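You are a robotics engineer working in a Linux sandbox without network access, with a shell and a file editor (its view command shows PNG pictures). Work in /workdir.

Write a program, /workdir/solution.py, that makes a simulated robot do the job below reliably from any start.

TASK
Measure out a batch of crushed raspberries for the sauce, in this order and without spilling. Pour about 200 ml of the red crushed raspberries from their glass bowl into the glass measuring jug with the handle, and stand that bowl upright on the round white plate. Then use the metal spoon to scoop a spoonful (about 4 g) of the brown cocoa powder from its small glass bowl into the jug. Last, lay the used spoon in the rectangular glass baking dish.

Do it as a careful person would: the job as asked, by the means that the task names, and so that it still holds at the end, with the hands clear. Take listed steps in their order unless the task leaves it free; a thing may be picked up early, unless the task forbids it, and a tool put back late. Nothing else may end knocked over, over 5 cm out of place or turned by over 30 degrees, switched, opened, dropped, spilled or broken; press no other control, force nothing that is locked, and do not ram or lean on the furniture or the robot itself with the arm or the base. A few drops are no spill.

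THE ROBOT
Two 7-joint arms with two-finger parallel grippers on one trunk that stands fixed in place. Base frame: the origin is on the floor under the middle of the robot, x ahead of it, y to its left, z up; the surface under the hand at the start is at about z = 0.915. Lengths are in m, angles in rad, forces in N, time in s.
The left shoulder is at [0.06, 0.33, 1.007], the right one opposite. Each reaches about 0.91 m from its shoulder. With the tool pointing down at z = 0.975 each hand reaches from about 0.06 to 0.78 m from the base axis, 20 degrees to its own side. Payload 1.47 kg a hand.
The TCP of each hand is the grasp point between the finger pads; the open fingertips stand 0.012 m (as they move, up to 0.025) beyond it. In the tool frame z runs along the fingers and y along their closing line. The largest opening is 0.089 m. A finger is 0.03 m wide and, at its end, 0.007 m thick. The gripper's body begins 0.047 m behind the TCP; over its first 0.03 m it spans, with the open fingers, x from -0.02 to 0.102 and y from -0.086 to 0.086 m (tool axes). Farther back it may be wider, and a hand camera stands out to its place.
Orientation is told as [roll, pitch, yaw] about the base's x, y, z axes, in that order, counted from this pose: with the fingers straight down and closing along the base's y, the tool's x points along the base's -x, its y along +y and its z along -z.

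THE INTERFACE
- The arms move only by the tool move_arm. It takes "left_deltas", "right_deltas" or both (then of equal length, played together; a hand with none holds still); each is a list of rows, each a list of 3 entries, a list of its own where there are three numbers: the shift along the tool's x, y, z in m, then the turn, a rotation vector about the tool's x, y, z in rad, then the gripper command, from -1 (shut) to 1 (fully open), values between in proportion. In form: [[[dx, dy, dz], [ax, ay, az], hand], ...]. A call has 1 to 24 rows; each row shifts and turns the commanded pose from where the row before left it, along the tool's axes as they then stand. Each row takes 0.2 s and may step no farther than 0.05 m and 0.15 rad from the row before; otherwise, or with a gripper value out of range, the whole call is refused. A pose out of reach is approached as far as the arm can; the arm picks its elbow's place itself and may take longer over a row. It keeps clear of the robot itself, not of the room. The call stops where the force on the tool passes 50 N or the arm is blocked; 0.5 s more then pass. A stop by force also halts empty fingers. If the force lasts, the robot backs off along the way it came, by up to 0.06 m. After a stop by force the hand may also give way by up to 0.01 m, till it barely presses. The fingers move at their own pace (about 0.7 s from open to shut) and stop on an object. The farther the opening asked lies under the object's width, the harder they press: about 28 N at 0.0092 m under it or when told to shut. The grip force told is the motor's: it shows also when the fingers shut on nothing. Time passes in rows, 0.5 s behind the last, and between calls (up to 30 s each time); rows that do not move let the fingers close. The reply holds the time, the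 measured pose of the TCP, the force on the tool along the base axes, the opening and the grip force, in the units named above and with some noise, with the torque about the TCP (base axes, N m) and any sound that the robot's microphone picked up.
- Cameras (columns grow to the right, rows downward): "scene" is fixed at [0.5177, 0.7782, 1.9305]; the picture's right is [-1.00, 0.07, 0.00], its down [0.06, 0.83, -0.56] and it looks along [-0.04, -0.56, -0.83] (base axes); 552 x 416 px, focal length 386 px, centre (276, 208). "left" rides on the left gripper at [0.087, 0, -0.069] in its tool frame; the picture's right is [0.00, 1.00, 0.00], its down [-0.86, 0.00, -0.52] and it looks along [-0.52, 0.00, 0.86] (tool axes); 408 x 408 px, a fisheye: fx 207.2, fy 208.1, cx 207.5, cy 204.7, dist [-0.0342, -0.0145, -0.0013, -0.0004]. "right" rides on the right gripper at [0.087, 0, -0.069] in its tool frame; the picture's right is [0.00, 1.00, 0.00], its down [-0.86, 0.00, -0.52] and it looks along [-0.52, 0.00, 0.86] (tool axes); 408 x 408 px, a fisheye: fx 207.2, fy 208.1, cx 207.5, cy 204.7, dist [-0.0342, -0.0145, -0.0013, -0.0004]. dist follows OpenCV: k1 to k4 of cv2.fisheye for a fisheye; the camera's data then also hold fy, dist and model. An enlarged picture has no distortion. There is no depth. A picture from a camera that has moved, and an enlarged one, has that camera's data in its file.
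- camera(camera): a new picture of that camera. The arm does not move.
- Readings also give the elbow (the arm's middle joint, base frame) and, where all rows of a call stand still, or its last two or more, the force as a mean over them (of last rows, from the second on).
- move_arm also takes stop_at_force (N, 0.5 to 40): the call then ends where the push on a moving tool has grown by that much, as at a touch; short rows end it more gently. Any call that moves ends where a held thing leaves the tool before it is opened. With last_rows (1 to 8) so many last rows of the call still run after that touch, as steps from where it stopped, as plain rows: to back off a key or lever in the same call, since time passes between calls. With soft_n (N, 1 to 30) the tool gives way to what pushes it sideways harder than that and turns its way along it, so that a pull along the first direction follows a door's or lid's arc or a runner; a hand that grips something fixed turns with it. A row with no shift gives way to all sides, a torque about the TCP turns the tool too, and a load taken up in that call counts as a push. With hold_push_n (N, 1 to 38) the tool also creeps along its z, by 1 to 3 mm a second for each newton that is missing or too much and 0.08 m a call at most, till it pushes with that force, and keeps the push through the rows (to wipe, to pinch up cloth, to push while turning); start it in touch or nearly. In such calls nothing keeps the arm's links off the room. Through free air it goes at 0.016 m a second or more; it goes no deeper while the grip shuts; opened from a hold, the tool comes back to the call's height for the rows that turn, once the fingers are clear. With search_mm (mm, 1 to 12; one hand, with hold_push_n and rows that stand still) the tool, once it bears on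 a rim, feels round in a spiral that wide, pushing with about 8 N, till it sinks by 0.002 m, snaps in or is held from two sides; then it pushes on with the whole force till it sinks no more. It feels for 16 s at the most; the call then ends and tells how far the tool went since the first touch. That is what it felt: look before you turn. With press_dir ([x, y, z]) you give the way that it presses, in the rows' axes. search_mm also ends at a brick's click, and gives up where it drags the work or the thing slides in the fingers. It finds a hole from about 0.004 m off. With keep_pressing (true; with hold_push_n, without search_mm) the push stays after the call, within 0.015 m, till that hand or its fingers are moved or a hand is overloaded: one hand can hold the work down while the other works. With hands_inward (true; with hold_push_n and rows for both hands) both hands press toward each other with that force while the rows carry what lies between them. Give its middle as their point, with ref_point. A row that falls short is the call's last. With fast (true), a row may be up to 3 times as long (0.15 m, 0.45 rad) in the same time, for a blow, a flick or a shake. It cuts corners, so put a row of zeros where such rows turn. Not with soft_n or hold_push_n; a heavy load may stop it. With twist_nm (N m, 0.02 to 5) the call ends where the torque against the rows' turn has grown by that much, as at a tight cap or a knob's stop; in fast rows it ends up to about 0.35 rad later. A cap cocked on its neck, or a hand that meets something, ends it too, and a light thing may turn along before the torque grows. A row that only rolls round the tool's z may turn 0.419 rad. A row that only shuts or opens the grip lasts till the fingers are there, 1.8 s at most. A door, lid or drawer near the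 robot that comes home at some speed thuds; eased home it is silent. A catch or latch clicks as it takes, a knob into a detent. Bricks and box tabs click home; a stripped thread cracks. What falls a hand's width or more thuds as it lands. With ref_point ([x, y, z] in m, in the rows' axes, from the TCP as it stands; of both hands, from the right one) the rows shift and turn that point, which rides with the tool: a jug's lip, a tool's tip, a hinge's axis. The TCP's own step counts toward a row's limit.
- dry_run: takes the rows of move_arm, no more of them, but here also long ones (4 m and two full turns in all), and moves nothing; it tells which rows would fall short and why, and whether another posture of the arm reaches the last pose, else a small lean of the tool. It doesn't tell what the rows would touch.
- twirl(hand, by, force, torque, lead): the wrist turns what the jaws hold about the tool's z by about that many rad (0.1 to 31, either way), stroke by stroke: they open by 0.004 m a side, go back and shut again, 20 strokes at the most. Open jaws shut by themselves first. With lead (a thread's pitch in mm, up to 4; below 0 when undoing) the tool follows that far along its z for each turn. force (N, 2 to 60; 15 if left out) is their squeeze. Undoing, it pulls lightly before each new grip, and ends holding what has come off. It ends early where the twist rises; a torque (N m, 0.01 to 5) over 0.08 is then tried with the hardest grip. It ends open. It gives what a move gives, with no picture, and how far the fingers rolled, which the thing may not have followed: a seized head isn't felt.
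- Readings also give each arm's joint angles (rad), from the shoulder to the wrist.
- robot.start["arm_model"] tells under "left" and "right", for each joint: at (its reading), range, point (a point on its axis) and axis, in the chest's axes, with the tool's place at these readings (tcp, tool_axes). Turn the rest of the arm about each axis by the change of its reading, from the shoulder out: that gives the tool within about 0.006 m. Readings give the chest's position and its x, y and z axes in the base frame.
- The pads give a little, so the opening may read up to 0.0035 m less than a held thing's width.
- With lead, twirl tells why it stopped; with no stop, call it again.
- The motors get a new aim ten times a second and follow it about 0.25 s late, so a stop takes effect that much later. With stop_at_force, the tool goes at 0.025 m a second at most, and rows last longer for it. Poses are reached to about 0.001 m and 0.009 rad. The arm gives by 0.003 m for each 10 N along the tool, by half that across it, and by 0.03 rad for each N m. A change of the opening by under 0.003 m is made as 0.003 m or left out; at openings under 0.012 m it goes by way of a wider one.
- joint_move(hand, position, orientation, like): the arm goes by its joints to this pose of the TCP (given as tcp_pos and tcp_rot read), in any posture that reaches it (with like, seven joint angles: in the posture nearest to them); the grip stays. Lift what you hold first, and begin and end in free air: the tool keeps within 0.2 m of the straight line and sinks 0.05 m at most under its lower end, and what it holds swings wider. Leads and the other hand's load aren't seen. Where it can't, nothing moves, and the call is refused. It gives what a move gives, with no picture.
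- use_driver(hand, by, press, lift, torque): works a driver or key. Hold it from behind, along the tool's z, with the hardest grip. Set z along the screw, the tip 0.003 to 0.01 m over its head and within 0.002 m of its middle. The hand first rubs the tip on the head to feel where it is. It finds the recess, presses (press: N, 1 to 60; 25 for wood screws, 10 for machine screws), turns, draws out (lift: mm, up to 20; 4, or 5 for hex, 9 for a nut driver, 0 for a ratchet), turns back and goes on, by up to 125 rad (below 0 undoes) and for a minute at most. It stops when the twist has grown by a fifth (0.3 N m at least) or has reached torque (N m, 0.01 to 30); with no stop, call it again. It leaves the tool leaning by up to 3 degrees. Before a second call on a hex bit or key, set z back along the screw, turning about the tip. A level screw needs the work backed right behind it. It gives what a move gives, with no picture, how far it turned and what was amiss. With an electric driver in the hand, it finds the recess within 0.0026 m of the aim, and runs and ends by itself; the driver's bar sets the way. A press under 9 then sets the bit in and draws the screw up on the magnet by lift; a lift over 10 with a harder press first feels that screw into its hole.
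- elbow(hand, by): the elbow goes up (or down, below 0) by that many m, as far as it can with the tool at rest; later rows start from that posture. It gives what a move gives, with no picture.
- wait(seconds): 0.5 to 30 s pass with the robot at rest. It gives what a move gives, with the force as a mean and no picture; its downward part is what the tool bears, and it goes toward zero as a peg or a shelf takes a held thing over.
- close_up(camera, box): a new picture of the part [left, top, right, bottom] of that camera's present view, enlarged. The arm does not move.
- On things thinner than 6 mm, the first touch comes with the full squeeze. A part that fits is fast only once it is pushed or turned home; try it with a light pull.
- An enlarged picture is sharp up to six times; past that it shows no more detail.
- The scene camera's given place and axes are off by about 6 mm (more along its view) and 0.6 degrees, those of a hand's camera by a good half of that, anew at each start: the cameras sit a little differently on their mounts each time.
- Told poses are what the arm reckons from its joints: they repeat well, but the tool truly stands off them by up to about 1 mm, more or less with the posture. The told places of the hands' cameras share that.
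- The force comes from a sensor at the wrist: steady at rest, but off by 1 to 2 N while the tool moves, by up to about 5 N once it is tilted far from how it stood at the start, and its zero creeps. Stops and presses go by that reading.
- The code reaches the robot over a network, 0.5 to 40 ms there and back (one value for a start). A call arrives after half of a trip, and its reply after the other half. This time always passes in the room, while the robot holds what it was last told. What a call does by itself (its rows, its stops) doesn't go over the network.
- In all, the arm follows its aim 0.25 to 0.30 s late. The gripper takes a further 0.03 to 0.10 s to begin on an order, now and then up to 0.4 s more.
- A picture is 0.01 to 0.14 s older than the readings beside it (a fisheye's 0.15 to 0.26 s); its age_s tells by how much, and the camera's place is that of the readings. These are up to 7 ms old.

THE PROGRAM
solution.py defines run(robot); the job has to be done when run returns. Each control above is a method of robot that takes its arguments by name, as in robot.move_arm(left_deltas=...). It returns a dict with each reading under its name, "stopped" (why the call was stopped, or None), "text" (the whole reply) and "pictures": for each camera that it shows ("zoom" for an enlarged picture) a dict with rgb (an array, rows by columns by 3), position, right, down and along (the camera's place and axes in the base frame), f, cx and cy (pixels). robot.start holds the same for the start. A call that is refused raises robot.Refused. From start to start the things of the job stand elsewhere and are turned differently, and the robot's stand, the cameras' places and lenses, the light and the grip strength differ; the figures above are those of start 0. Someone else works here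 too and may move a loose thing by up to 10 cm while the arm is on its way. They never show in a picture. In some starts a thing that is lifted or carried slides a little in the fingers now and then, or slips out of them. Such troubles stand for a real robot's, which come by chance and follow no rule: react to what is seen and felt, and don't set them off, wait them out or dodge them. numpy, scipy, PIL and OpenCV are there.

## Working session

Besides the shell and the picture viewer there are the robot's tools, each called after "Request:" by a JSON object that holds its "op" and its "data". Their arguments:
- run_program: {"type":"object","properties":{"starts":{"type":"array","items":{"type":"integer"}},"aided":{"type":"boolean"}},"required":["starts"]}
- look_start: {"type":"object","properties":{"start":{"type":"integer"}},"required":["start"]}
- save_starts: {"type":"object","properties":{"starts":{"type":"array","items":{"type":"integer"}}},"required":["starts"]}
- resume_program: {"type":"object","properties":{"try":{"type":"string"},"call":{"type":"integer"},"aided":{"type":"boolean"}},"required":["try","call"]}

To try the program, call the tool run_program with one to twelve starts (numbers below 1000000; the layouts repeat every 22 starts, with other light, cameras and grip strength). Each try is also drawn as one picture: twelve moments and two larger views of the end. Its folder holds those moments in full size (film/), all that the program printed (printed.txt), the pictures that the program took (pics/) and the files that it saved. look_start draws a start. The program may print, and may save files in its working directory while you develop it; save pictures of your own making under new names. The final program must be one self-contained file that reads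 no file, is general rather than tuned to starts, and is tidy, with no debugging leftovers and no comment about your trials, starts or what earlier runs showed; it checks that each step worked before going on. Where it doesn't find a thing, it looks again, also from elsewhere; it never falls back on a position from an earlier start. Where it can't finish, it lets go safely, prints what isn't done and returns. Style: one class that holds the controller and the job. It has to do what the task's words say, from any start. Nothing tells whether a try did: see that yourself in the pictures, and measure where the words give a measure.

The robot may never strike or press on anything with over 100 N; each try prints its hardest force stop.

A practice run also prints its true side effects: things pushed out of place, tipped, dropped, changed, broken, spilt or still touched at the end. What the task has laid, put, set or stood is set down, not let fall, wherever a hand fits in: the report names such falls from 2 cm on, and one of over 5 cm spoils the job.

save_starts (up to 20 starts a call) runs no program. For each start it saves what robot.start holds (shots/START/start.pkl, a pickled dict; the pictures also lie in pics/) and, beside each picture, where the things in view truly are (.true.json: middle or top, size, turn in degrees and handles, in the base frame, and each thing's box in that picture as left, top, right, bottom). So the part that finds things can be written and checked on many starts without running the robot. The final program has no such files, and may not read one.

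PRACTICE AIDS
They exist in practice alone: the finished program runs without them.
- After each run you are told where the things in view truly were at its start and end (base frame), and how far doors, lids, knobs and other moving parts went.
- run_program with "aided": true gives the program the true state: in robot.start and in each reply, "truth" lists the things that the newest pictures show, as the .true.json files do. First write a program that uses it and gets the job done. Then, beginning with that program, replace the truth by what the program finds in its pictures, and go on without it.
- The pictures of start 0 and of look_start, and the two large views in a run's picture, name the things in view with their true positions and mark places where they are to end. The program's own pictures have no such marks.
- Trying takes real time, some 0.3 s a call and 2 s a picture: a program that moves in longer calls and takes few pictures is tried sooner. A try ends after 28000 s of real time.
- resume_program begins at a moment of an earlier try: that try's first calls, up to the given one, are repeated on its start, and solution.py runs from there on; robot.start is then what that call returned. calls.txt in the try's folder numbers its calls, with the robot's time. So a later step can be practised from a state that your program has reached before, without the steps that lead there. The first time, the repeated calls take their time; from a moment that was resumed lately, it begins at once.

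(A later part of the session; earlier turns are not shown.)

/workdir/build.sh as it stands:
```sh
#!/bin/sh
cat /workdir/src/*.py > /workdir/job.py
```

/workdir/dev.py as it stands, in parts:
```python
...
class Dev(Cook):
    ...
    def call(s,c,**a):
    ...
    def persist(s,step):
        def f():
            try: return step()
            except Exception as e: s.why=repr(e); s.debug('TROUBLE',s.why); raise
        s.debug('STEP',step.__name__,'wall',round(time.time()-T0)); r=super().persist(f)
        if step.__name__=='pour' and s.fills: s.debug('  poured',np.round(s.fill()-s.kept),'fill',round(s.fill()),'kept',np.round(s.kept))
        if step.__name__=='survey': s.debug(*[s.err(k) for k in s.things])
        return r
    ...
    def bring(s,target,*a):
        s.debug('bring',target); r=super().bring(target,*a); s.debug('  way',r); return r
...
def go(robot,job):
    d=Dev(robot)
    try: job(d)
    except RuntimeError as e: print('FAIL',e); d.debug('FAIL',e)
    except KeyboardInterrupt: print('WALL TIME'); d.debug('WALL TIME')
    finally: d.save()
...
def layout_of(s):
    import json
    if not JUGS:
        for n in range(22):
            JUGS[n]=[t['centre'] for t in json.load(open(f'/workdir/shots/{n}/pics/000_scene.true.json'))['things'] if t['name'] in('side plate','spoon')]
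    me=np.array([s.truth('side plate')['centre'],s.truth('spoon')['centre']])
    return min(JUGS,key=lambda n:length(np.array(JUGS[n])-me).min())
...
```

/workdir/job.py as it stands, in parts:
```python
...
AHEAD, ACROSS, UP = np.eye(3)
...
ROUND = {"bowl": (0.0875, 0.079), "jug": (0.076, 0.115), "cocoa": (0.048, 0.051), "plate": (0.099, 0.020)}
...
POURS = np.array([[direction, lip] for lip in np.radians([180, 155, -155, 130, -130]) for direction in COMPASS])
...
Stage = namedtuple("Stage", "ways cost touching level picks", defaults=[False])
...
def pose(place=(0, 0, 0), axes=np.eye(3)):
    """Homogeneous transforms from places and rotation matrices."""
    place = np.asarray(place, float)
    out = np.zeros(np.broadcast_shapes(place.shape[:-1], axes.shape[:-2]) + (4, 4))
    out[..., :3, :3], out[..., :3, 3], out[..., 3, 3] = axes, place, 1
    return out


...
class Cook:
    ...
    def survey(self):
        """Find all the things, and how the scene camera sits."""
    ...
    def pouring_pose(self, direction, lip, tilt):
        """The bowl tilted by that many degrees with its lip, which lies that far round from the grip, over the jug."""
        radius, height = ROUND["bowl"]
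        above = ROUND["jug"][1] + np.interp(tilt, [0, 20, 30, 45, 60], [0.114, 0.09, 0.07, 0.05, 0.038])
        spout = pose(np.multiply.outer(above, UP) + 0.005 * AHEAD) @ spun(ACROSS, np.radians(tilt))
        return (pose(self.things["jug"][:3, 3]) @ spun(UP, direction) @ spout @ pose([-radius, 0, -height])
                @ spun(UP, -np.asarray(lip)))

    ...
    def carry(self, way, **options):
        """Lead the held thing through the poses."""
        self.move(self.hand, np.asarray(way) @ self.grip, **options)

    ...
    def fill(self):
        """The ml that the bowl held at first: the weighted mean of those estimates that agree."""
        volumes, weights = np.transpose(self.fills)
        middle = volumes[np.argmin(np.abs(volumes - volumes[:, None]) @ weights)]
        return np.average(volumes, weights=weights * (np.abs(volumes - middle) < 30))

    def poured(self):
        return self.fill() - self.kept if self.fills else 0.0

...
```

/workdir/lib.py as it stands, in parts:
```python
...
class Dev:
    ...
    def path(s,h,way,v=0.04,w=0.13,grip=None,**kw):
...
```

Request:
{"op": "run_program", "data": {"starts": [1067,337,342,287,200,204], "aided": true}}

```text
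start 1067: the program ran to its end; ended at 482 s after 332 calls; force stops 0; side effects: none; picture: runs/054_start1067/film.png
truly, at the start (base frame, m): empty glass bowl middle [0.582, 0.059, 0.955], turned -106.0 degrees; glass measuring jug middle [0.53, -0.177, 0.972], turned 90.0 degrees; side plate middle [0.905, -0.021, 0.925], turned 143.0 degrees; spoon middle [0.591, -0.357, 0.924], turned 173.0 degrees; small bowl of cocoa middle [0.689, -0.204, 0.94], turned -73.0 degrees; glass baking dish middle [0.588, 0.409, 0.941], turned 97.0 degrees
truly, at the end (base frame, m): empty glass bowl middle [0.582, 0.059, 0.955], turned -106.0 degrees; glass measuring jug middle [0.53, -0.177, 0.972], turned 90.0 degrees; side plate middle [0.905, -0.021, 0.925], turned 143.0 degrees; spoon middle [0.597, 0.332, 0.929], turned 38.0 degrees; small bowl of cocoa middle [0.688, -0.206, 0.94], turned -71.0 degrees; glass baking dish middle [0.588, 0.409, 0.941], turned 97.0 degrees; rechargeable work lamp middle [0.825, -0.514, 1.146], turned 90.0 degrees
truly, parts that move: work lamp button slides from 0 (shut) to 2 (open) mm: -0 at the start, -0 to -0 on the way, -0 at the end; bowl drawer slides from 0 (shut) to 390 (open) mm: 0 at the start, 0 to 0 on the way, 0 at the end; baking drawer slides from 0 (shut) to 390 (open) mm: 0 at the start, 0 to 0 on the way, 0 at the end
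add_cocoa None 4.2
WALL TIME

start 337: the program ran to its end; ended at 189 s after 134 calls; force stops 0; side effects: none; picture: runs/054_start337/film.png
truly, at the start (base frame, m): empty glass bowl middle [0.418, 0.068, 0.955], turned -175.0 degrees; glass measuring jug middle [0.523, -0.235, 0.972], turned -18.0 degrees; side plate middle [0.875, 0.025, 0.925], turned -174.0 degrees; spoon middle [0.459, -0.475, 0.924], turned 141.0 degrees; small bowl of cocoa middle [0.672, -0.068, 0.94], turned 180.0 degrees; glass baking dish middle [0.55, 0.3, 0.941], turned -180.0 degrees
truly, at the end (base frame, m): empty glass bowl middle [0.418, 0.068, 0.955], turned -175.0 degrees; glass measuring jug middle [0.523, -0.235, 0.972], turned -18.0 degrees; side plate middle [0.875, 0.025, 0.925], turned -174.0 degrees; spoon middle [0.549, 0.323, 0.929], turned 13.0 degrees; small bowl of cocoa middle [0.672, -0.068, 0.94], turned 180.0 degrees; glass baking dish middle [0.55, 0.3, 0.941], turned -180.0 degrees
truly, parts that move: work lamp button slides from 0 (shut) to 2 (open) mm: -0 at the start, -0 to -0 on the way, -0 at the end; bowl drawer slides from 0 (shut) to 390 (open) mm: 0 at the start, 0 to 0 on the way, 0 at the end; baking drawer slides from 0 (shut) to 390 (open) mm: 0 at the start, 0 to 0 on the way, 0 at the end
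add_cocoa None 3.4
lay_spoon None 3.4

start 342: the program ran to its end; ended at 121 s after 71 calls; force stops 0; side effects: none; picture: runs/054_start342/film.png
truly, at the start (base frame, m): empty glass bowl middle [0.452, 0.086, 0.955], turned 138.0 degrees; glass measuring jug middle [0.417, -0.159, 0.972], turned 6.0 degrees; side plate middle [0.755, 0.05, 0.925], turned -109.0 degrees; spoon middle [0.552, -0.463, 0.924], turned 75.0 degrees; small bowl of cocoa middle [0.605, -0.216, 0.94], turned 95.0 degrees; glass baking dish middle [0.55, 0.402, 0.941], turned 0.0 degrees
truly, at the end (base frame, m): empty glass bowl middle [0.452, 0.086, 0.955], turned 138.0 degrees; glass measuring jug middle [0.417, -0.159, 0.972], turned 6.0 degrees; side plate middle [0.755, 0.05, 0.925], turned -109.0 degrees; spoon middle [0.498, 0.399, 0.929], turned 60.0 degrees; small bowl of cocoa middle [0.605, -0.216, 0.94], turned 95.0 degrees; glass baking dish middle [0.55, 0.402, 0.941], turned 0.0 degrees
truly, parts that move: work lamp button slides from 0 (shut) to 2 (open) mm: -0 at the start, -0 to -0 on the way, -0 at the end
add_cocoa None 4.2
lay_spoon None 4.2

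start 287: the program ran to its end; ended at 183 s after 108 calls; force stops 0; side effects: none; picture: runs/054_start287/film.png
truly, at the start (base frame, m): empty glass bowl middle [0.507, 0.059, 0.955], turned 4.0 degrees; glass measuring jug middle [0.468, -0.173, 0.972], turned -1.0 degrees; side plate middle [0.883, 0.161, 0.925], turned -174.0 degrees; spoon middle [0.644, -0.429, 0.924], turned 126.0 degrees; small bowl of cocoa middle [0.675, -0.16, 0.94], turned -51.0 degrees; glass baking dish middle [0.543, 0.387, 0.941], turned -73.0 degrees
truly, at the end (base frame, m): empty glass bowl middle [0.507, 0.059, 0.955], turned 4.0 degrees; glass measuring jug middle [0.468, -0.173, 0.972], turned -1.0 degrees; side plate middle [0.883, 0.161, 0.925], turned -174.0 degrees; spoon middle [0.552, 0.361, 0.929], turned 63.0 degrees; small bowl of cocoa middle [0.676, -0.158, 0.94], turned -46.0 degrees; glass baking dish middle [0.543, 0.387, 0.941], turned -73.0 degrees
truly, parts that move: work lamp button slides from 0 (shut) to 2 (open) mm: -0 at the start, -0 to -0 on the way, -0 at the end
add_cocoa None 4.0
lay_spoon None 4.0

start 200: the program ran to its end; ended at 123 s after 75 calls; force stops 0; side effects: none; picture: runs/054_start200/film.png
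truly, at the start (base frame, m): empty glass bowl middle [0.308, 0.099, 0.955], turned 15.0 degrees; glass measuring jug middle [0.38, -0.127, 0.972], turned 90.0 degrees; side plate middle [0.746, 0.011, 0.925], turned 175.0 degrees; spoon middle [0.492, -0.349, 0.924], turned 58.0 degrees; small bowl of cocoa middle [0.532, -0.118, 0.94], turned -100.0 degrees; glass baking dish middle [0.561, 0.39, 0.941], turned 174.0 degrees
truly, at the end (base frame, m): empty glass bowl middle [0.308, 0.099, 0.955], turned 15.0 degrees; glass measuring jug middle [0.38, -0.127, 0.972], turned 90.0 degrees; side plate middle [0.746, 0.011, 0.925], turned 175.0 degrees; spoon middle [0.481, 0.397, 0.929], turned 54.0 degrees; small bowl of cocoa middle [0.532, -0.118, 0.94], turned -100.0 degrees; glass baking dish middle [0.561, 0.39, 0.941], turned 174.0 degrees; rechargeable work lamp middle [0.675, -0.464, 1.146], turned 90.0 degrees
truly, parts that move: work lamp button slides from 0 (shut) to 2 (open) mm: -0 at the start, -0 to -0 on the way, -0 at the end
add_cocoa None 3.9
lay_spoon None 3.9

start 204: the program ran to its end; ended at 179 s after 110 calls; force stops 0; side effects: none; picture: runs/054_start204/film.png
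truly, at the start (base frame, m): empty glass bowl middle [0.55, 0.05, 0.955], turned 90.0 degrees; glass measuring jug middle [0.53, -0.177, 0.972], turned 90.0 degrees; side plate middle [0.885, -0.006, 0.925], turned -6.0 degrees; spoon middle [0.531, -0.486, 0.924], turned 176.0 degrees; small bowl of cocoa middle [0.701, -0.149, 0.94], turned -2.0 degrees; glass baking dish middle [0.64, 0.285, 0.941], turned -179.0 degrees
truly, at the end (base frame, m): empty glass bowl middle [0.55, 0.05, 0.955], turned 90.0 degrees; glass measuring jug middle [0.53, -0.177, 0.972], turned 90.0 degrees; side plate middle [0.885, -0.006, 0.925], turned -6.0 degrees; spoon middle [0.641, 0.286, 0.929], turned 29.0 degrees; small bowl of cocoa middle [0.702, -0.151, 0.94], turned -4.0 degrees; glass baking dish middle [0.64, 0.285, 0.941], turned -179.0 degrees
truly, parts that move: bowl drawer slides from 0 (shut) to 390 (open) mm: 0 at the start, 0 to 0 on the way, 0 at the end; work lamp button slides from 0 (shut) to 2 (open) mm: -0 at the start, -0 to -0 on the way, -0 at the end; baking drawer slides from 0 (shut) to 390 (open) mm: 0 at the start, 0 to 0 on the way, 0 at the end
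add_cocoa None 3.8
lay_spoon None 3.8
```

```bash
cd /workdir; for d in runs/054_*; do echo $d; grep -E "picked|TROUBLE|spoonful|END|FAIL|WALL" $d/debug.txt | sed 's/err=.*tilt est//; s/depth.*//' | cut -c1-80 | tr '\n' ';' | tr -s ' '; echo; grep 'in hand' $d/debug.txt | sed 's/.* w //' | tr '\n' ' '; echo; done
```

```text
runs/054_start1067
[52] TROUBLE RuntimeError('the spoon slipped out of the fingers');[127] TROUBLE RuntimeError('the spoon slipped out of the fingers');[200] picked spoon 0.0096 20.8 0.0 true 2;[238] picked spoon 0.0089 1.0 0.0 true 15;[240] TROUBLE RuntimeError('the spoon slipped out of the fingers');[308] picked spoon 0.0089 21.0 0.0 true 17;[323] spoonful 3.23 ;[338] spoonful 2.42 ;[353] spoonful 5.33 ;[368] spoonful 4.22 ;[372] spoonful 4.24 ;[384] spoonful 0.0 ;[416] picked spoon 0.0089 20.7 0.0 true 17;[421] TROUBLE RuntimeError('the spoon could not be brought to the dish');[455] picked spoon 0.0089 20.7 0.0 true 3;[482] WALL TIME;[482] END wall 1506 cpu 36;
0.0096 0.0096 0.0089 0.0089 0.0089 0.0089 0.0089 0.0089 0.0084 0.0084 0.0084 0.0084 0.0084 0.0084 0.0089 0.0089 0.0089 0.0089 0.0089 0.0089 0.0089 0.0089 0.0089 
runs/054_start200
[51] picked spoon 0.0087 21.9 0.0 true 1;[64] spoonful 5.09 ;[79] spoonful 3.97 ;[82] spoonful 3.95 ;[95] spoonful 0.0 ;[123] END wall 361 cpu 6;
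0.0087 0.0087 0.0087 0.0087 0.0087 0.0087 0.0087 0.0087 0.0087 
runs/054_start204
[52] picked spoon 0.0092 22.0 0.0 true 2;[90] picked spoon 0.0089 21.9 0.0 true 3;[108] spoonful 3.22 ;[123] spoonful 5.08 ;[138] spoonful 3.8 ;[142] spoonful 3.81 ;[153] spoonful 0.0 ;[179] END wall 595 cpu 9;
0.0092 0.0092 0.0089 0.0083 0.0083 0.0083 0.0083 0.0083 0.0083 0.0083 0.0083 0.0083 
runs/054_start287
[56] picked spoon 0.0094 19.9 0.0 true 1;[92] picked spoon 0.0086 19.7 0.0 true 14;[112] spoonful 2.53 ;[127] spoonful 2.6 ;[142] spoonful 4.01 ;[146] spoonful 4.04 ;[156] spoonful 0.0 ;[183] END wall 550 cpu 9;
0.0094 0.0094 0.0086 0.0086 0.0086 0.0086 0.0086 0.0086 0.0086 0.0086 0.0086 0.0086 
runs/054_start337
[49] TROUBLE RuntimeError("stopped in row 4 (right hand): the force on the tool ;[78] picked None 0.0249 0.2 None;[91] picked spoon 0.0091 20.5 0.0 true 4;[127] picked spoon 0.0087 21.1 0.0 true 3;[146] spoonful 3.51 ;[150] spoonful 3.37 ;[163] spoonful 0.0 ;[189] END wall 621 cpu 17;
0.0091 0.0091 0.0087 0.0084 0.0084 0.0084 0.0084 0.008 0.008 0.008 
runs/054_start342
[49] picked spoon 0.0088 20.6 0.0 true 1;[63] spoonful 5.66 ;[78] spoonful 4.28 ;[82] spoonful 4.25 ;[93] spoonful 0.0 ;[121] END wall 354 cpu 5;
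0.0088 0.0088 0.0088 0.0088 0.0088 0.0088 0.0088 0.0088 0.0088 
```

```bash
cd /workdir; grep -vE "examine|takers|spots|way |confirm|RECOVER" runs/054_start1067/debug.txt | cut -c1-165 | sed -n '1,22p;42,62p'; echo; sed -n 1,14p runs/054_start337/debug.txt | cut -c1-200
```

```text
[36] STEP add_cocoa wall 69
[36] pick spoon right tool z [-0.34  0.   -0.94] x [-0.94  0.    0.34] yaw 173.0
[48]    STOP move_arm stopped in row 5 (right hand): the force on the tool changed by as much as was asked; the commanded pose now lies on the row's lin
[52]    STOP move_arm stopped in row 4 (right hand): the held thing left the tool; the commanded pose is now the measured one
[52] TROUBLE RuntimeError('the spoon slipped out of the fingers')
[107] pick spoon right tool z [-0.34  0.   -0.94] x [-0.94  0.    0.34] yaw 175.0
[123]    STOP move_arm stopped in row 5 (right hand): the force on the tool changed by as much as was asked; the commanded pose now lies on the row's lin
[127]    STOP move_arm stopped in row 4 (right hand): the held thing left the tool; the commanded pose is now the measured one
[127] TROUBLE RuntimeError('the spoon slipped out of the fingers')
[181] pick spoon right tool z [-0.34  0.   -0.94] x [-0.94  0.    0.34] yaw 175.0
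[196]    STOP move_arm stopped in row 5 (right hand): the force on the tool changed by as much as was asked; the commanded pose now lies on the row's lin
[200]   picked spoon 0.0096 20.8 err=[-1.8  0.7  1. ] tilt est 0.0 true 2
[200] bring None
[200]   in hand spoon err=[-1.8  0.7  1. ] tilt est 0.0 true 2 turned [0. 0. 0.] slid [0. 0. 0.] w 0.0096
[206]   in hand spoon err=[1. 2. 1.] tilt est 0.0 true 2 turned [0. 0. 0.] slid [0. 0. 0.] w 0.0096
[206] put spoon [ 0.612 -0.356  0.924] 105.0
[210]    STOP move_arm stopped in row 8 (right hand): the force on the tool changed by as much as was asked; the commanded pose now lies on the row's lin
[223]   put done spoon:[-2, 1, 0]y1
[223] pick spoon right tool z [ 0.64  0.   -0.77] x [0.77 0.   0.64] yaw 105.0
[234]    STOP move_arm stopped in row 6 (right hand): the force on the tool changed by as much as was asked; the commanded pose now lies on the row's lin
[238]   picked spoon 0.0089 1.0 err=[-7.2 25.  40. ] tilt est 0.0 true 15
[238] bring cocoa
[368]   in hand spoon err=[ 3.4  3.6 -1.7] tilt est 0.2 true 11 turned [-15.  -5.  -5.] slid [-6.  7. -1.] w 0.0084
[372]   in hand spoon err=[ 1.   4.6 -2.2] tilt est 0.2 true 11 turned [-15.  -5.  -5.] slid [-7.  7. -0.] w 0.0084
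[372]   spoonful 4.24 depth -0.0004 cocoa 0.0
[384]   in hand spoon err=[ 0.8  6.  -2.1] tilt est 0.2 true 12 turned [-15.  -5.  -5.] slid [-8.  8. -0.] w 0.0084
[384]   spoonful 0.0 depth -0.0004 cocoa 0.0
[384] STEP lay_spoon wall 1183
[384] bring None
[384]   in hand spoon err=[-0.   0.6  1.1] tilt est 11.2 true 12 turned [-26.  -1.  -4.] slid [-3.  8. -2.] w 0.0084
[388]   in hand spoon err=[1.2 1.1 1.3] tilt est 0.3 true 1 turned [-26.  -0.  -5.] slid [-3.  8. -3.] w 0.0084
[388] put spoon [ 0.6244 -0.3477  0.924 ] 105.0
[392]    STOP move_arm stopped in row 7 (right hand): the force on the tool changed by as much as was asked; the commanded pose now lies on the row's lin
[400]   put done spoon:[0, 1, 0]y-2
[400] pick spoon right tool z [ 0.64  0.   -0.77] x [0.77 0.   0.64] yaw 103.0
[412]    STOP move_arm stopped in row 5 (right hand): the force on the tool changed by as much as was asked; the commanded pose now lies on the row's lin
[416]   picked spoon 0.0089 20.7 err=[1.  0.6 0. ] tilt est 0.0 true 17
[416] bring dish
[416]   in hand spoon err=[ 0.6  1.1 -0.5] tilt est 15.2 true 17 turned [-15.  -0.  -2.] slid [-0.  6. -0.] w 0.0089
[417]   in hand spoon err=[ 1.1  1.4 -0.7] tilt est 15.2 true 17 turned [-15.   0.  -2.] slid [-1.  6. -0.] w 0.0089
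[418]   in hand spoon err=[ 0.2  1.3 -0.9] tilt est 15.2 true 17 turned [-15.   0.  -2.] slid [-1.  6.  0.] w 0.0089
[419]   in hand spoon err=[ 0.6  1.2 -0.8] tilt est 15.2 true 17 turned [-15.   0.  -2.] slid [-1.  6. -0.] w 0.0089
[420]   in hand spoon err=[ 0.9  0.8 -0.2] tilt est 15.2 true 17 turned [-15.  -0.  -2.] slid [-1.  6.  0.] w 0.0089

[33] STEP add_cocoa wall 67
[33] takers [(0.6, 'right', [0.64, 0.0, -0.77], 3), (8.7, 'left', [0.82, 0.0, -0.57], 3), (8.9, 'right', [0.82, 0.0, -0.57], 3)] 1.1s
[33] pick spoon right tool z [-0.64  0.   -0.77] x [-0.77  0.    0.64] yaw 141.0
[45]   confirm spoon True spoon:[1, 2, 0]y0
[46]   confirm spoon True spoon:[-35, 32, 0]y1
[49]    STOP move_arm stopped in row 4 (right hand): the force on the tool changed by as much as was asked; the commanded pose now lies on the row's lin
[49] TROUBLE RuntimeError("stopped in row 4 (right hand): the force on the tool changed by as much as was asked; the commanded pose now lies on the row's line, as far along as the tool got")
[49] RECOVER RuntimeError("stopped in row 4 (right hand): the force on the tool changed by as much as was asked; the commanded pose now lies on the row's line, as far along as the tool got")
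[63]   examine spoon 0.12 0.54 spoon:[9, 16, 0]y-2 shift 73.0
[63] takers [(0.6, 'right', [0.64, 0.0, -0.77], 3), (8.7, 'left', [0.82, 0.0, -0.57], 3), (8.9, 'right', [0.82, 0.0, -0.57], 3)] 1.1s
[63] pick spoon right tool z [-0.64  0.   -0.77] x [-0.77  0.    0.64] yaw 142.0
[75]   confirm spoon False spoon:[-56, 50, 0]y-0
[75]   examine spoon 0.12 1.0 spoon:[1, 2, 0]y-0 shift 74.0
[77]   examine spoon 0.06 1.23 spoon:[1, 2, 0]y-0 shift 0.0
```

```bash
cd /workdir; cat > solution.py <<'E'
import sys; sys.path.insert(0,'/workdir')
from dev import *
def run(robot): go(robot,job)
def dump(d):
    ROUND['jug2']=(0.1,0.115); d.things['jug2']=d.things['jug']
    d.things['jug']=pose(d.vacated['bowl'][:3,3]-0.02*UP)
    direction,lip=POURS.T
    st=Stage(d.pouring_pose(direction[:,None],lip[:,None],np.array([0,18,36,54,70,85,100])),1.2*(np.pi-abs(lip))**2,('jug',),True)
    i=d.bring(None,lambda:st); d.carry(st.ways[i],spin=0.3,speed=0.08); d.call('wait',seconds=12)
def job(d):
    d.keep=lambda tag: False; d.WALL=2600
    d.survey()
    if layout_of(d)!=8 or os.environ.get('X'): pass
    print(d.persist(d.pour),'fill',d.fill(),'kept',d.kept,'poured',d.poured(),d.fills)
    dump(d)
E
```

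```text
(no output)
```

Request:
{"op": "run_program", "data": {"starts": [1079,1084,1086], "aided": true}}

```text
start 1079: the program ran to its end; ended at 128 s after 95 calls; force stops 0; side effects: spare bowl tipped; spilled 143 ml or g; spare bowl is still touched; something was spilt; picture: runs/055_start1079/film.png
truly, at the start (base frame, m): empty glass bowl middle [0.507, 0.059, 0.955], turned 4.0 degrees; glass measuring jug middle [0.468, -0.173, 0.972], turned -1.0 degrees; side plate middle [0.883, 0.161, 0.925], turned -174.0 degrees; spoon middle [0.644, -0.429, 0.924], turned 126.0 degrees; small bowl of cocoa middle [0.675, -0.16, 0.94], turned -51.0 degrees; glass baking dish middle [0.543, 0.387, 0.941], turned -73.0 degrees
truly, at the end (base frame, m): empty glass bowl middle [0.492, 0.045, 1.138], turned 140.0 degrees; glass measuring jug middle [0.468, -0.173, 0.972], turned -1.0 degrees; side plate middle [0.883, 0.161, 0.925], turned -174.0 degrees; spoon middle [0.644, -0.429, 0.924], turned 126.0 degrees; small bowl of cocoa middle [0.675, -0.16, 0.94], turned -51.0 degrees; glass baking dish middle [0.543, 0.387, 0.941], turned -73.0 degrees
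truly, parts that move: baking drawer slides from 0 (shut) to 390 (open) mm: 0 at the start, 0 to 0 on the way, 0 at the end; bowl drawer slides from 0 (shut) to 390 (open) mm: 0 at the start, 0 to 0 on the way, 0 at the end
None fill 335.23332454117053 kept 136.29113918766 poured 198.94218535351052 [(np.float64(338.6193465966495), 6), (np.float64(324.77050037636656), 1), (np.float64(325.3800163731007), 1)]

start 1084: the program ran to its end; ended at 126 s after 99 calls; force stops 0; side effects: spare bowl tipped; spilled 143 ml or g; spare bowl is still touched; something was spilt; picture: runs/055_start1084/film.png
truly, at the start (base frame, m): empty glass bowl middle [0.55, 0.05, 0.955], turned 90.0 degrees; glass measuring jug middle [0.53, -0.177, 0.972], turned 90.0 degrees; side plate middle [0.885, -0.006, 0.925], turned -6.0 degrees; spoon middle [0.531, -0.486, 0.924], turned 176.0 degrees; small bowl of cocoa middle [0.701, -0.149, 0.94], turned -2.0 degrees; glass baking dish middle [0.64, 0.285, 0.941], turned -179.0 degrees
truly, at the end (base frame, m): empty glass bowl middle [0.543, 0.062, 1.139], turned 34.0 degrees; glass measuring jug middle [0.53, -0.177, 0.972], turned 90.0 degrees; side plate middle [0.885, -0.006, 0.925], turned -6.0 degrees; spoon middle [0.531, -0.486, 0.924], turned 176.0 degrees; small bowl of cocoa middle [0.701, -0.149, 0.94], turned -2.0 degrees; glass baking dish middle [0.64, 0.285, 0.941], turned -179.0 degrees
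truly, parts that move: baking drawer slides from 0 (shut) to 390 (open) mm: 0 at the start, 0 to 0 on the way, 0 at the end
None fill 346.979125350764 kept 147.68100542505096 poured 199.29811992571302 [(np.float64(343.3121379692786), 6), (np.float64(350.05540801723254), 1), (np.float64(365.9047669732081), 1)]

start 1086: the program ran to its end; ended at 131 s after 95 calls; force stops 0; side effects: spare bowl tipped; spilled 148 ml or g; spare bowl is still touched; something was spilt; picture: runs/055_start1086/film.png
truly, at the start (base frame, m): empty glass bowl middle [0.55, 0.05, 0.955], turned 90.0 degrees; glass measuring jug middle [0.463, -0.261, 0.972], turned -120.0 degrees; side plate middle [0.806, 0.001, 0.925], turned 91.0 degrees; spoon middle [0.628, -0.439, 0.924], turned -89.0 degrees; small bowl of cocoa middle [0.685, -0.254, 0.94], turned -82.0 degrees; glass baking dish middle [0.491, 0.365, 0.941], turned 88.0 degrees
truly, at the end (base frame, m): empty glass bowl middle [0.536, 0.061, 1.139], turned 41.0 degrees; glass measuring jug middle [0.463, -0.261, 0.972], turned -120.0 degrees; side plate middle [0.806, 0.001, 0.925], turned 91.0 degrees; spoon middle [0.628, -0.439, 0.924], turned -89.0 degrees; small bowl of cocoa middle [0.685, -0.254, 0.94], turned -82.0 degrees; glass baking dish middle [0.491, 0.365, 0.941], turned 88.0 degrees
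truly, parts that move: baking drawer slides from 0 (shut) to 390 (open) mm: 0 at the start, 0 to 0 on the way, 0 at the end
None fill 341.77181948431036 kept 141.44601914576486 poured 200.3258003385455 [(np.float64(341.7718194843104), 6)]
```

```bash
cd /workdir; ./build.sh; cp job.py solution.py; cp job.py old/solution_056.py; rm -rf old/src_056; cp -r src old/src_056; python3 -c "import ast;ast.parse(open('solution.py').read())"; grep -nE "open\(|import |print\(" solution.py | cut -c1-150; diff old/solution_040.py solution.py | grep '^>' | cut -c1-150
```

```text
2:from collections import namedtuple
4:import cv2
5:import numpy as np
6:from scipy import fft, ndimage
7:from scipy.spatial.transform import Rotation
1535:                print(f"Stopped: something hangs on the {hand} hand and could fall. Not done: {', '.join(steps)}.")
1540:                print(f"Stopped: {trouble}. Not done: {', '.join(list(steps)[number:])}.")
1543:            print(f"Done: the jug holds about {self.poured():.0f} ml of raspberries and {self.cocoa:.1f} g of cocoa.")
1545:            print(f"The {self.held} could not be set down and is still held.")
> # thing may touch on them, whether the thing has to stay level on its way there, and whether they pick it up,
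> # for which the thing needs no room itself and the hand may squeeze in as a last resort.
> Stage = namedtuple("Stage", "ways cost touching level picks", defaults=[False])
>         self.first_grip, self.first_width, self.regrips = None, 0.0, 0
>     def pried(self):
>         """How far the held thing has forced the fingers apart since they shut on it."""
>         return self.now[self.hand + "_gripper_width"] - self.first_width
> 
>             for sag in (0.15, 0.3, 0.45) if self.pried() > 0.002 else ():
>                 sagged = self.slid(self.first_grip, [0, 0, -0.005 - 0.035 * sag, 0, -sag, 0])
>                 guesses.append((sagged, [0.002, 0.003, 0.004, 0.06, 0.06, 0], 0.45))
>         load = NO_BALLS if stage.picks else self.carried(name, grip)
>         around = dict(load=self.carried(name, grip), opening=0.02, alone=not held)
>             ways, needed = np.swapaxes(stage.ways @ grip, 0, 1), -0.004 if stage.picks else 0.0 if held else 0.005
>             total = cost + 60 * (0.02 - np.minimum(margin, 0.02)) + stage.picks * (margin < 0.005) * (80 - 2000 * margin)
>             (3, -0.048, 40, 1), (3, 0.007, 40, -1), (3.5, -0.048, 0, -1), (3.5, 0.007, 0, 1),
>             (4, 0.007, 55, -1), (4, 0.02, 40, -1), (5, -0.075, 0, -1)]
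>         return Stage(np.stack(steps, 1), np.zeros(len(things)), touching, False, picks=True)
>             return self.regrips < 3 and (shift[2] > 0.01 or length(turned) > 0.125 or self.pried() > 0.005)
>         askew, on_its_side = abs(shift[0]) > 0.02 or length(turned * [0.75, 1, 1]) > 0.3, self.pried() < -0.004
>         return self.regrips < 8 and (on_its_side or askew and not self.load)
>         self.first_width = self.set_fingers(hand, 0.0)
>         if not least < self.first_width < most:
>             if self.slipping():
>                 raise RuntimeError("the spoon has slid in the fingers")
>             if not self.load or self.slipping():
>         for hand in HANDS:
>             if self.now[hand + "_force"][2] < -5:
>                 print(f"Stopped: something hangs on the {hand} hand and could fall. Not done: {', '.join(steps)}.")
>                 return
```

Request:
{"op": "run_program", "data": {"starts": [1100,1101,1102,1103,1104,1105,1106,1107,1108,1109,1110,1111]}}

```text
start 1100: the program ran to its end; ended at 256 s after 190 calls; force stops 0; side effects: none; picture: runs/056_start1100/film.png
truly, at the start (base frame, m): empty glass bowl middle [0.483, 0.183, 0.955], turned 89.0 degrees; glass measuring jug middle [0.384, -0.058, 0.972], turned 85.0 degrees; side plate middle [0.758, 0.149, 0.925], turned 93.0 degrees; spoon middle [0.477, -0.284, 0.924], turned -81.0 degrees; small bowl of cocoa middle [0.631, -0.032, 0.94], turned -6.0 degrees; glass baking dish middle [0.478, 0.482, 0.941], turned -4.0 degrees
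truly, at the end (base frame, m): empty glass bowl middle [0.76, 0.15, 0.961], turned 133.0 degrees; glass measuring jug middle [0.384, -0.058, 0.972], turned 85.0 degrees; side plate middle [0.758, 0.149, 0.925], turned 93.0 degrees; spoon middle [0.477, 0.486, 0.929], turned -19.0 degrees; small bowl of cocoa middle [0.631, -0.032, 0.94], turned -6.0 degrees; glass baking dish middle [0.478, 0.482, 0.941], turned -4.0 degrees
truly, parts that move: baking drawer slides from 0 (shut) to 390 (open) mm: 0 at the start, 0 to 0 on the way, 0 at the end; bowl drawer slides from 0 (shut) to 390 (open) mm: 0 at the start, 0 to 0 on the way, 0 at the end; work lamp button slides from 0 (shut) to 2 (open) mm: -0 at the start, -0 to -0 on the way, -0 at the end
Done: the jug holds about 199 ml of raspberries and 4.1 g of cocoa.

start 1101: the program ran to its end; ended at 652 s after 462 calls; force stops 0; side effects: none; picture: runs/056_start1101/film.png
truly, at the start (base frame, m): empty glass bowl middle [0.507, 0.059, 0.955], turned 4.0 degrees; glass measuring jug middle [0.468, -0.173, 0.972], turned -1.0 degrees; side plate middle [0.883, 0.161, 0.925], turned -174.0 degrees; spoon middle [0.644, -0.429, 0.924], turned 126.0 degrees; small bowl of cocoa middle [0.675, -0.16, 0.94], turned -51.0 degrees; glass baking dish middle [0.543, 0.387, 0.941], turned -73.0 degrees
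truly, at the end (base frame, m): empty glass bowl middle [0.869, 0.163, 0.961], turned 50.0 degrees; glass measuring jug middle [0.468, -0.173, 0.972], turned -1.0 degrees; side plate middle [0.883, 0.161, 0.925], turned -174.0 degrees; spoon middle [0.566, 0.388, 0.929], turned 107.0 degrees; small bowl of cocoa middle [0.675, -0.16, 0.94], turned -51.0 degrees; glass baking dish middle [0.543, 0.387, 0.941], turned -73.0 degrees
truly, parts that move: baking drawer slides from 0 (shut) to 390 (open) mm: 0 at the start, 0 to 0 on the way, 0 at the end; work lamp button slides from 0 (shut) to 2 (open) mm: -0 at the start, -0 to -0 on the way, -0 at the end; bowl drawer slides from 0 (shut) to 390 (open) mm: 0 at the start, 0 to 0 on the way, 0 at the end
Done: the jug holds about 192 ml of raspberries and 3.5 g of cocoa.

start 1102: the program ran to its end; ended at 325 s after 237 calls; force stops 0; side effects: spilled 21 ml or g; something was spilt; picture: runs/056_start1102/film.png
truly, at the start (base frame, m): empty glass bowl middle [0.308, 0.099, 0.955], turned 15.0 degrees; glass measuring jug middle [0.38, -0.127, 0.972], turned 90.0 degrees; side plate middle [0.746, 0.011, 0.925], turned 175.0 degrees; spoon middle [0.492, -0.349, 0.924], turned 58.0 degrees; small bowl of cocoa middle [0.532, -0.118, 0.94], turned -100.0 degrees; glass baking dish middle [0.561, 0.39, 0.941], turned 174.0 degrees
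truly, at the end (base frame, m): empty glass bowl middle [0.748, 0.012, 0.961], turned 85.0 degrees; glass measuring jug middle [0.38, -0.127, 0.972], turned 90.0 degrees; side plate middle [0.746, 0.011, 0.925], turned 175.0 degrees; spoon middle [0.56, 0.393, 0.929], turned -21.0 degrees; small bowl of cocoa middle [0.532, -0.118, 0.94], turned -100.0 degrees; glass baking dish middle [0.561, 0.39, 0.941], turned 174.0 degrees; rechargeable work lamp middle [0.675, -0.464, 1.146], turned 90.0 degrees
truly, parts that move: work lamp button slides from 0 (shut) to 2 (open) mm: -0 at the start, -0 to -0 on the way, -0 at the end
Done: the jug holds about 194 ml of raspberries and 4.2 g of cocoa.

start 1103: the program ran to its end; ended at 294 s after 228 calls; force stops 0; side effects: none; picture: runs/056_start1103/film.png
truly, at the start (base frame, m): empty glass bowl middle [0.45, 0.15, 0.955], turned 90.0 degrees; glass measuring jug middle [0.43, -0.077, 0.972], turned 90.0 degrees; side plate middle [0.754, 0.044, 0.925], turned -91.0 degrees; spoon middle [0.389, -0.3, 0.924], turned 19.0 degrees; small bowl of cocoa middle [0.582, -0.139, 0.94], turned -165.0 degrees; glass baking dish middle [0.608, 0.399, 0.941], turned -174.0 degrees
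truly, at the end (base frame, m): empty glass bowl middle [0.755, 0.053, 0.961], turned 150.0 degrees; glass measuring jug middle [0.43, -0.077, 0.972], turned 90.0 degrees; side plate middle [0.754, 0.044, 0.925], turned -91.0 degrees; spoon middle [0.607, 0.413, 0.929], turned 5.0 degrees; small bowl of cocoa middle [0.578, -0.141, 0.94], turned -161.0 degrees; glass baking dish middle [0.608, 0.399, 0.941], turned -174.0 degrees
truly, parts that move: work lamp button slides from 0 (shut) to 2 (open) mm: -0 at the start, -0 to -0 on the way, -0 at the end
Done: the jug holds about 204 ml of raspberries and 4.3 g of cocoa.

start 1104: the program ran to its end; ended at 785 s after 572 calls; force stops 0; side effects: none; picture: runs/056_start1104/film.png
truly, at the start (base frame, m): empty glass bowl middle [0.458, 0.311, 0.955], turned -84.0 degrees; glass measuring jug middle [0.38, 0.073, 0.972], turned 90.0 degrees; side plate middle [0.757, 0.259, 0.925], turned -55.0 degrees; spoon middle [0.348, -0.242, 0.924], turned 165.0 degrees; small bowl of cocoa middle [0.55, 0.07, 0.94], turned 180.0 degrees; glass baking dish middle [0.45, 0.55, 0.941], turned 180.0 degrees
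truly, at the end (base frame, m): empty glass bowl middle [0.458, 0.311, 0.955], turned -84.0 degrees; glass measuring jug middle [0.38, 0.073, 0.972], turned 90.0 degrees; side plate middle [0.757, 0.259, 0.925], turned -55.0 degrees; spoon middle [0.348, -0.242, 0.924], turned 165.0 degrees; small bowl of cocoa middle [0.55, 0.07, 0.94], turned 180.0 degrees; glass baking dish middle [0.45, 0.55, 0.941], turned 180.0 degrees
Stopped: not found: dish. Not done: finding the things, pouring the raspberries, standing the bowl on the plate, adding the cocoa, laying the spoon in the dish.

start 1105: the program ran to its end; ended at 298 s after 203 calls; force stops 0; side effects: none; picture: runs/056_start1105/film.png
truly, at the start (base frame, m): empty glass bowl middle [0.45, 0.019, 0.955], turned 7.0 degrees; glass measuring jug middle [0.534, -0.229, 0.972], turned -10.0 degrees; side plate middle [0.856, -0.019, 0.925], turned 54.0 degrees; spoon middle [0.441, -0.442, 0.924], turned -125.0 degrees; small bowl of cocoa middle [0.647, -0.392, 0.94], turned 10.0 degrees; glass baking dish middle [0.54, 0.294, 0.941], turned -2.0 degrees
truly, at the end (base frame, m): empty glass bowl middle [0.84, -0.034, 0.961], turned 24.0 degrees; glass measuring jug middle [0.534, -0.229, 0.972], turned -10.0 degrees; side plate middle [0.856, -0.019, 0.925], turned 54.0 degrees; spoon middle [0.539, 0.292, 0.929], turned -3.0 degrees; small bowl of cocoa middle [0.644, -0.392, 0.94], turned 9.0 degrees; glass baking dish middle [0.54, 0.294, 0.941], turned -2.0 degrees
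truly, parts that move: bowl drawer slides from 0 (shut) to 390 (open) mm: 0 at the start, 0 to 0 on the way, 0 at the end; work lamp button slides from 0 (shut) to 2 (open) mm: -0 at the start, -0 to -0 on the way, -0 at the end
Done: the jug holds about 203 ml of raspberries and 4.4 g of cocoa.

start 1106: the program ran to its end; ended at 299 s after 217 calls; force stops 0; side effects: none; picture: runs/056_start1106/film.png
truly, at the start (base frame, m): empty glass bowl middle [0.55, 0.05, 0.955], turned 90.0 degrees; glass measuring jug middle [0.53, -0.177, 0.972], turned 90.0 degrees; side plate middle [0.885, -0.006, 0.925], turned -6.0 degrees; spoon middle [0.531, -0.486, 0.924], turned 176.0 degrees; small bowl of cocoa middle [0.701, -0.149, 0.94], turned -2.0 degrees; glass baking dish middle [0.64, 0.285, 0.941], turned -179.0 degrees
truly, at the end (base frame, m): empty glass bowl middle [0.861, -0.014, 0.962], turned 51.0 degrees; glass measuring jug middle [0.53, -0.177, 0.972], turned 90.0 degrees; side plate middle [0.885, -0.006, 0.925], turned -7.0 degrees; spoon middle [0.614, 0.279, 0.929], turned 17.0 degrees; small bowl of cocoa middle [0.701, -0.149, 0.94], turned -2.0 degrees; glass baking dish middle [0.64, 0.285, 0.941], turned -179.0 degrees
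truly, parts that move: baking drawer slides from 0 (shut) to 390 (open) mm: 0 at the start, 0 to 0 on the way, 0 at the end; work lamp button slides from 0 (shut) to 2 (open) mm: -0 at the start, -0 to -0 on the way, -0 at the end; bowl drawer slides from 0 (shut) to 390 (open) mm: 0 at the start, 0 to 0 on the way, 0 at the end
Done: the jug holds about 198 ml of raspberries and 3.6 g of cocoa.

start 1107: the program ran to its end; ended at 399 s after 298 calls; force stops 0; side effects: none; picture: runs/056_start1107/film.png
truly, at the start (base frame, m): empty glass bowl middle [0.418, 0.068, 0.955], turned -175.0 degrees; glass measuring jug middle [0.523, -0.235, 0.972], turned -18.0 degrees; side plate middle [0.875, 0.025, 0.925], turned -174.0 degrees; spoon middle [0.459, -0.475, 0.924], turned 141.0 degrees; small bowl of cocoa middle [0.672, -0.068, 0.94], turned 180.0 degrees; glass baking dish middle [0.55, 0.3, 0.941], turned 180.0 degrees
truly, at the end (base frame, m): empty glass bowl middle [0.871, 0.027, 0.961], turned 112.0 degrees; glass measuring jug middle [0.523, -0.235, 0.972], turned -18.0 degrees; side plate middle [0.875, 0.025, 0.925], turned -174.0 degrees; spoon middle [0.548, 0.301, 0.929], turned 15.0 degrees; small bowl of cocoa middle [0.669, -0.067, 0.94], turned -179.0 degrees; glass baking dish middle [0.55, 0.3, 0.941], turned -180.0 degrees
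truly, parts that move: bowl drawer slides from 0 (shut) to 390 (open) mm: 0 at the start, 0 to 0 on the way, 0 at the end; work lamp button slides from 0 (shut) to 2 (open) mm: -0 at the start, -0 to -0 on the way, -0 at the end; baking drawer slides from 0 (shut) to 390 (open) mm: 0 at the start, 0 to 0 on the way, 0 at the end
Done: the jug holds about 195 ml of raspberries and 3.7 g of cocoa.

start 1108: the program ran to its end; ended at 218 s after 159 calls; force stops 0; side effects: none; picture: runs/056_start1108/film.png
truly, at the start (base frame, m): empty glass bowl middle [0.55, 0.05, 0.955], turned 90.0 degrees; glass measuring jug middle [0.463, -0.261, 0.972], turned -120.0 degrees; side plate middle [0.806, 0.001, 0.925], turned 91.0 degrees; spoon middle [0.628, -0.439, 0.924], turned -89.0 degrees; small bowl of cocoa middle [0.685, -0.254, 0.94], turned -82.0 degrees; glass baking dish middle [0.491, 0.365, 0.941], turned 88.0 degrees
truly, at the end (base frame, m): empty glass bowl middle [0.809, 0.001, 0.961], turned 34.0 degrees; glass measuring jug middle [0.463, -0.261, 0.972], turned -120.0 degrees; side plate middle [0.806, 0.001, 0.925], turned 91.0 degrees; spoon middle [0.471, 0.351, 0.929], turned 104.0 degrees; small bowl of cocoa middle [0.685, -0.254, 0.94], turned -83.0 degrees; glass baking dish middle [0.491, 0.365, 0.941], turned 88.0 degrees
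truly, parts that move: baking drawer slides from 0 (shut) to 390 (open) mm: 0 at the start, 0 to 0 on the way, 0 at the end; bowl drawer slides from 0 (shut) to 390 (open) mm: 0 at the start, 0 to 0 on the way, 0 at the end; work lamp button slides from 0 (shut) to 2 (open) mm: -0 at the start, -0 to -0 on the way, -0 at the end
Done: the jug holds about 194 ml of raspberries and 3.9 g of cocoa.

start 1109: the program ran to its end; ended at 219 s after 164 calls; force stops 0; side effects: none; picture: runs/056_start1109/film.png
truly, at the start (base frame, m): empty glass bowl middle [0.55, 0.05, 0.955], turned 90.0 degrees; glass measuring jug middle [0.509, -0.163, 0.972], turned -15.0 degrees; side plate middle [0.841, 0.04, 0.925], turned 71.0 degrees; spoon middle [0.576, -0.549, 0.924], turned 26.0 degrees; small bowl of cocoa middle [0.7, -0.18, 0.94], turned 180.0 degrees; glass baking dish middle [0.6, 0.3, 0.941], turned 180.0 degrees
truly, at the end (base frame, m): empty glass bowl middle [0.824, 0.047, 0.961], turned 62.0 degrees; glass measuring jug middle [0.509, -0.163, 0.972], turned -15.0 degrees; side plate middle [0.841, 0.04, 0.925], turned 71.0 degrees; spoon middle [0.584, 0.296, 0.929], turned 15.0 degrees; small bowl of cocoa middle [0.7, -0.18, 0.94], turned 180.0 degrees; glass baking dish middle [0.6, 0.3, 0.941], turned -180.0 degrees
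truly, parts that move: baking drawer slides from 0 (shut) to 390 (open) mm: 0 at the start, 0 to 0 on the way, 0 at the end; bowl drawer slides from 0 (shut) to 390 (open) mm: 0 at the start, 0 to 0 on the way, 0 at the end; work lamp button slides from 0 (shut) to 2 (open) mm: -0 at the start, -0 to -0 on the way, -0 at the end
Done: the jug holds about 198 ml of raspberries and 3.5 g of cocoa.

start 1110: the program ran to its end; ended at 316 s after 230 calls; force stops 0; side effects: none; picture: runs/056_start1110/film.png
truly, at the start (base frame, m): empty glass bowl middle [0.495, -0.354, 0.955], turned 45.0 degrees; glass measuring jug middle [0.32, -0.5, 0.972], turned 45.0 degrees; side plate middle [0.643, -0.516, 0.925], turned 45.0 degrees; spoon middle [0.13, -0.618, 0.924], turned -162.0 degrees; small bowl of cocoa middle [0.451, -0.583, 0.94], turned -45.0 degrees; glass baking dish middle [0.707, -0.212, 0.941], turned 135.0 degrees
truly, at the end (base frame, m): empty glass bowl middle [0.641, -0.517, 0.961], turned 40.0 degrees; glass measuring jug middle [0.32, -0.5, 0.972], turned 45.0 degrees; side plate middle [0.643, -0.516, 0.925], turned 45.0 degrees; spoon middle [0.713, -0.215, 0.929], turned -29.0 degrees; small bowl of cocoa middle [0.451, -0.583, 0.94], turned -44.0 degrees; glass baking dish middle [0.707, -0.212, 0.941], turned 135.0 degrees; colander middle [0.622, 0.481, 0.992], turned 45.0 degrees
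truly, parts that move: baking drawer slides from 0 (shut) to 390 (open) mm: 0 at the start, 0 to 0 on the way, 0 at the end; bowl drawer slides from 0 (shut) to 390 (open) mm: 0 at the start, 0 to 0 on the way, 0 at the end; work lamp button slides from 0 (shut) to 2 (open) mm: -0 at the start, -0 to -0 on the way, -0 at the end
Done: the jug holds about 204 ml of raspberries and 3.2 g of cocoa.

start 1111: the program ran to its end; ended at 1032 s after 819 calls; force stops 0; side effects: dessert spoon was dropped, not set down; spoon was let fall 47 cm into its place; picture: runs/056_start1111/film.png
truly, at the start (base frame, m): empty glass bowl middle [0.582, 0.059, 0.955], turned -106.0 degrees; glass measuring jug middle [0.53, -0.177, 0.972], turned 90.0 degrees; side plate middle [0.905, -0.021, 0.925], turned 143.0 degrees; spoon middle [0.591, -0.357, 0.924], turned 173.0 degrees; small bowl of cocoa middle [0.689, -0.204, 0.94], turned -73.0 degrees; glass baking dish middle [0.588, 0.409, 0.941], turned 97.0 degrees
truly, at the end (base frame, m): empty glass bowl middle [0.892, -0.025, 0.961], turned -55.0 degrees; glass measuring jug middle [0.53, -0.177, 0.972], turned 90.0 degrees; side plate middle [0.905, -0.021, 0.925], turned 143.0 degrees; spoon middle [0.623, -0.152, 0.924], turned -129.0 degrees; small bowl of cocoa middle [0.689, -0.206, 0.94], turned -75.0 degrees; glass baking dish middle [0.588, 0.409, 0.941], turned 97.0 degrees
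truly, parts that move: baking drawer slides from 0 (shut) to 390 (open) mm: 0 at the start, 0 to 0 on the way, 0 at the end; bowl drawer slides from 0 (shut) to 390 (open) mm: 0 at the start, 0 to 0 on the way, 0 at the end; work lamp button slides from 0 (shut) to 2 (open) mm: -0 at the start, -0 to -0 on the way, -0 at the end
Stopped: not found: spoon. Not done: laying the spoon in the dish.
```

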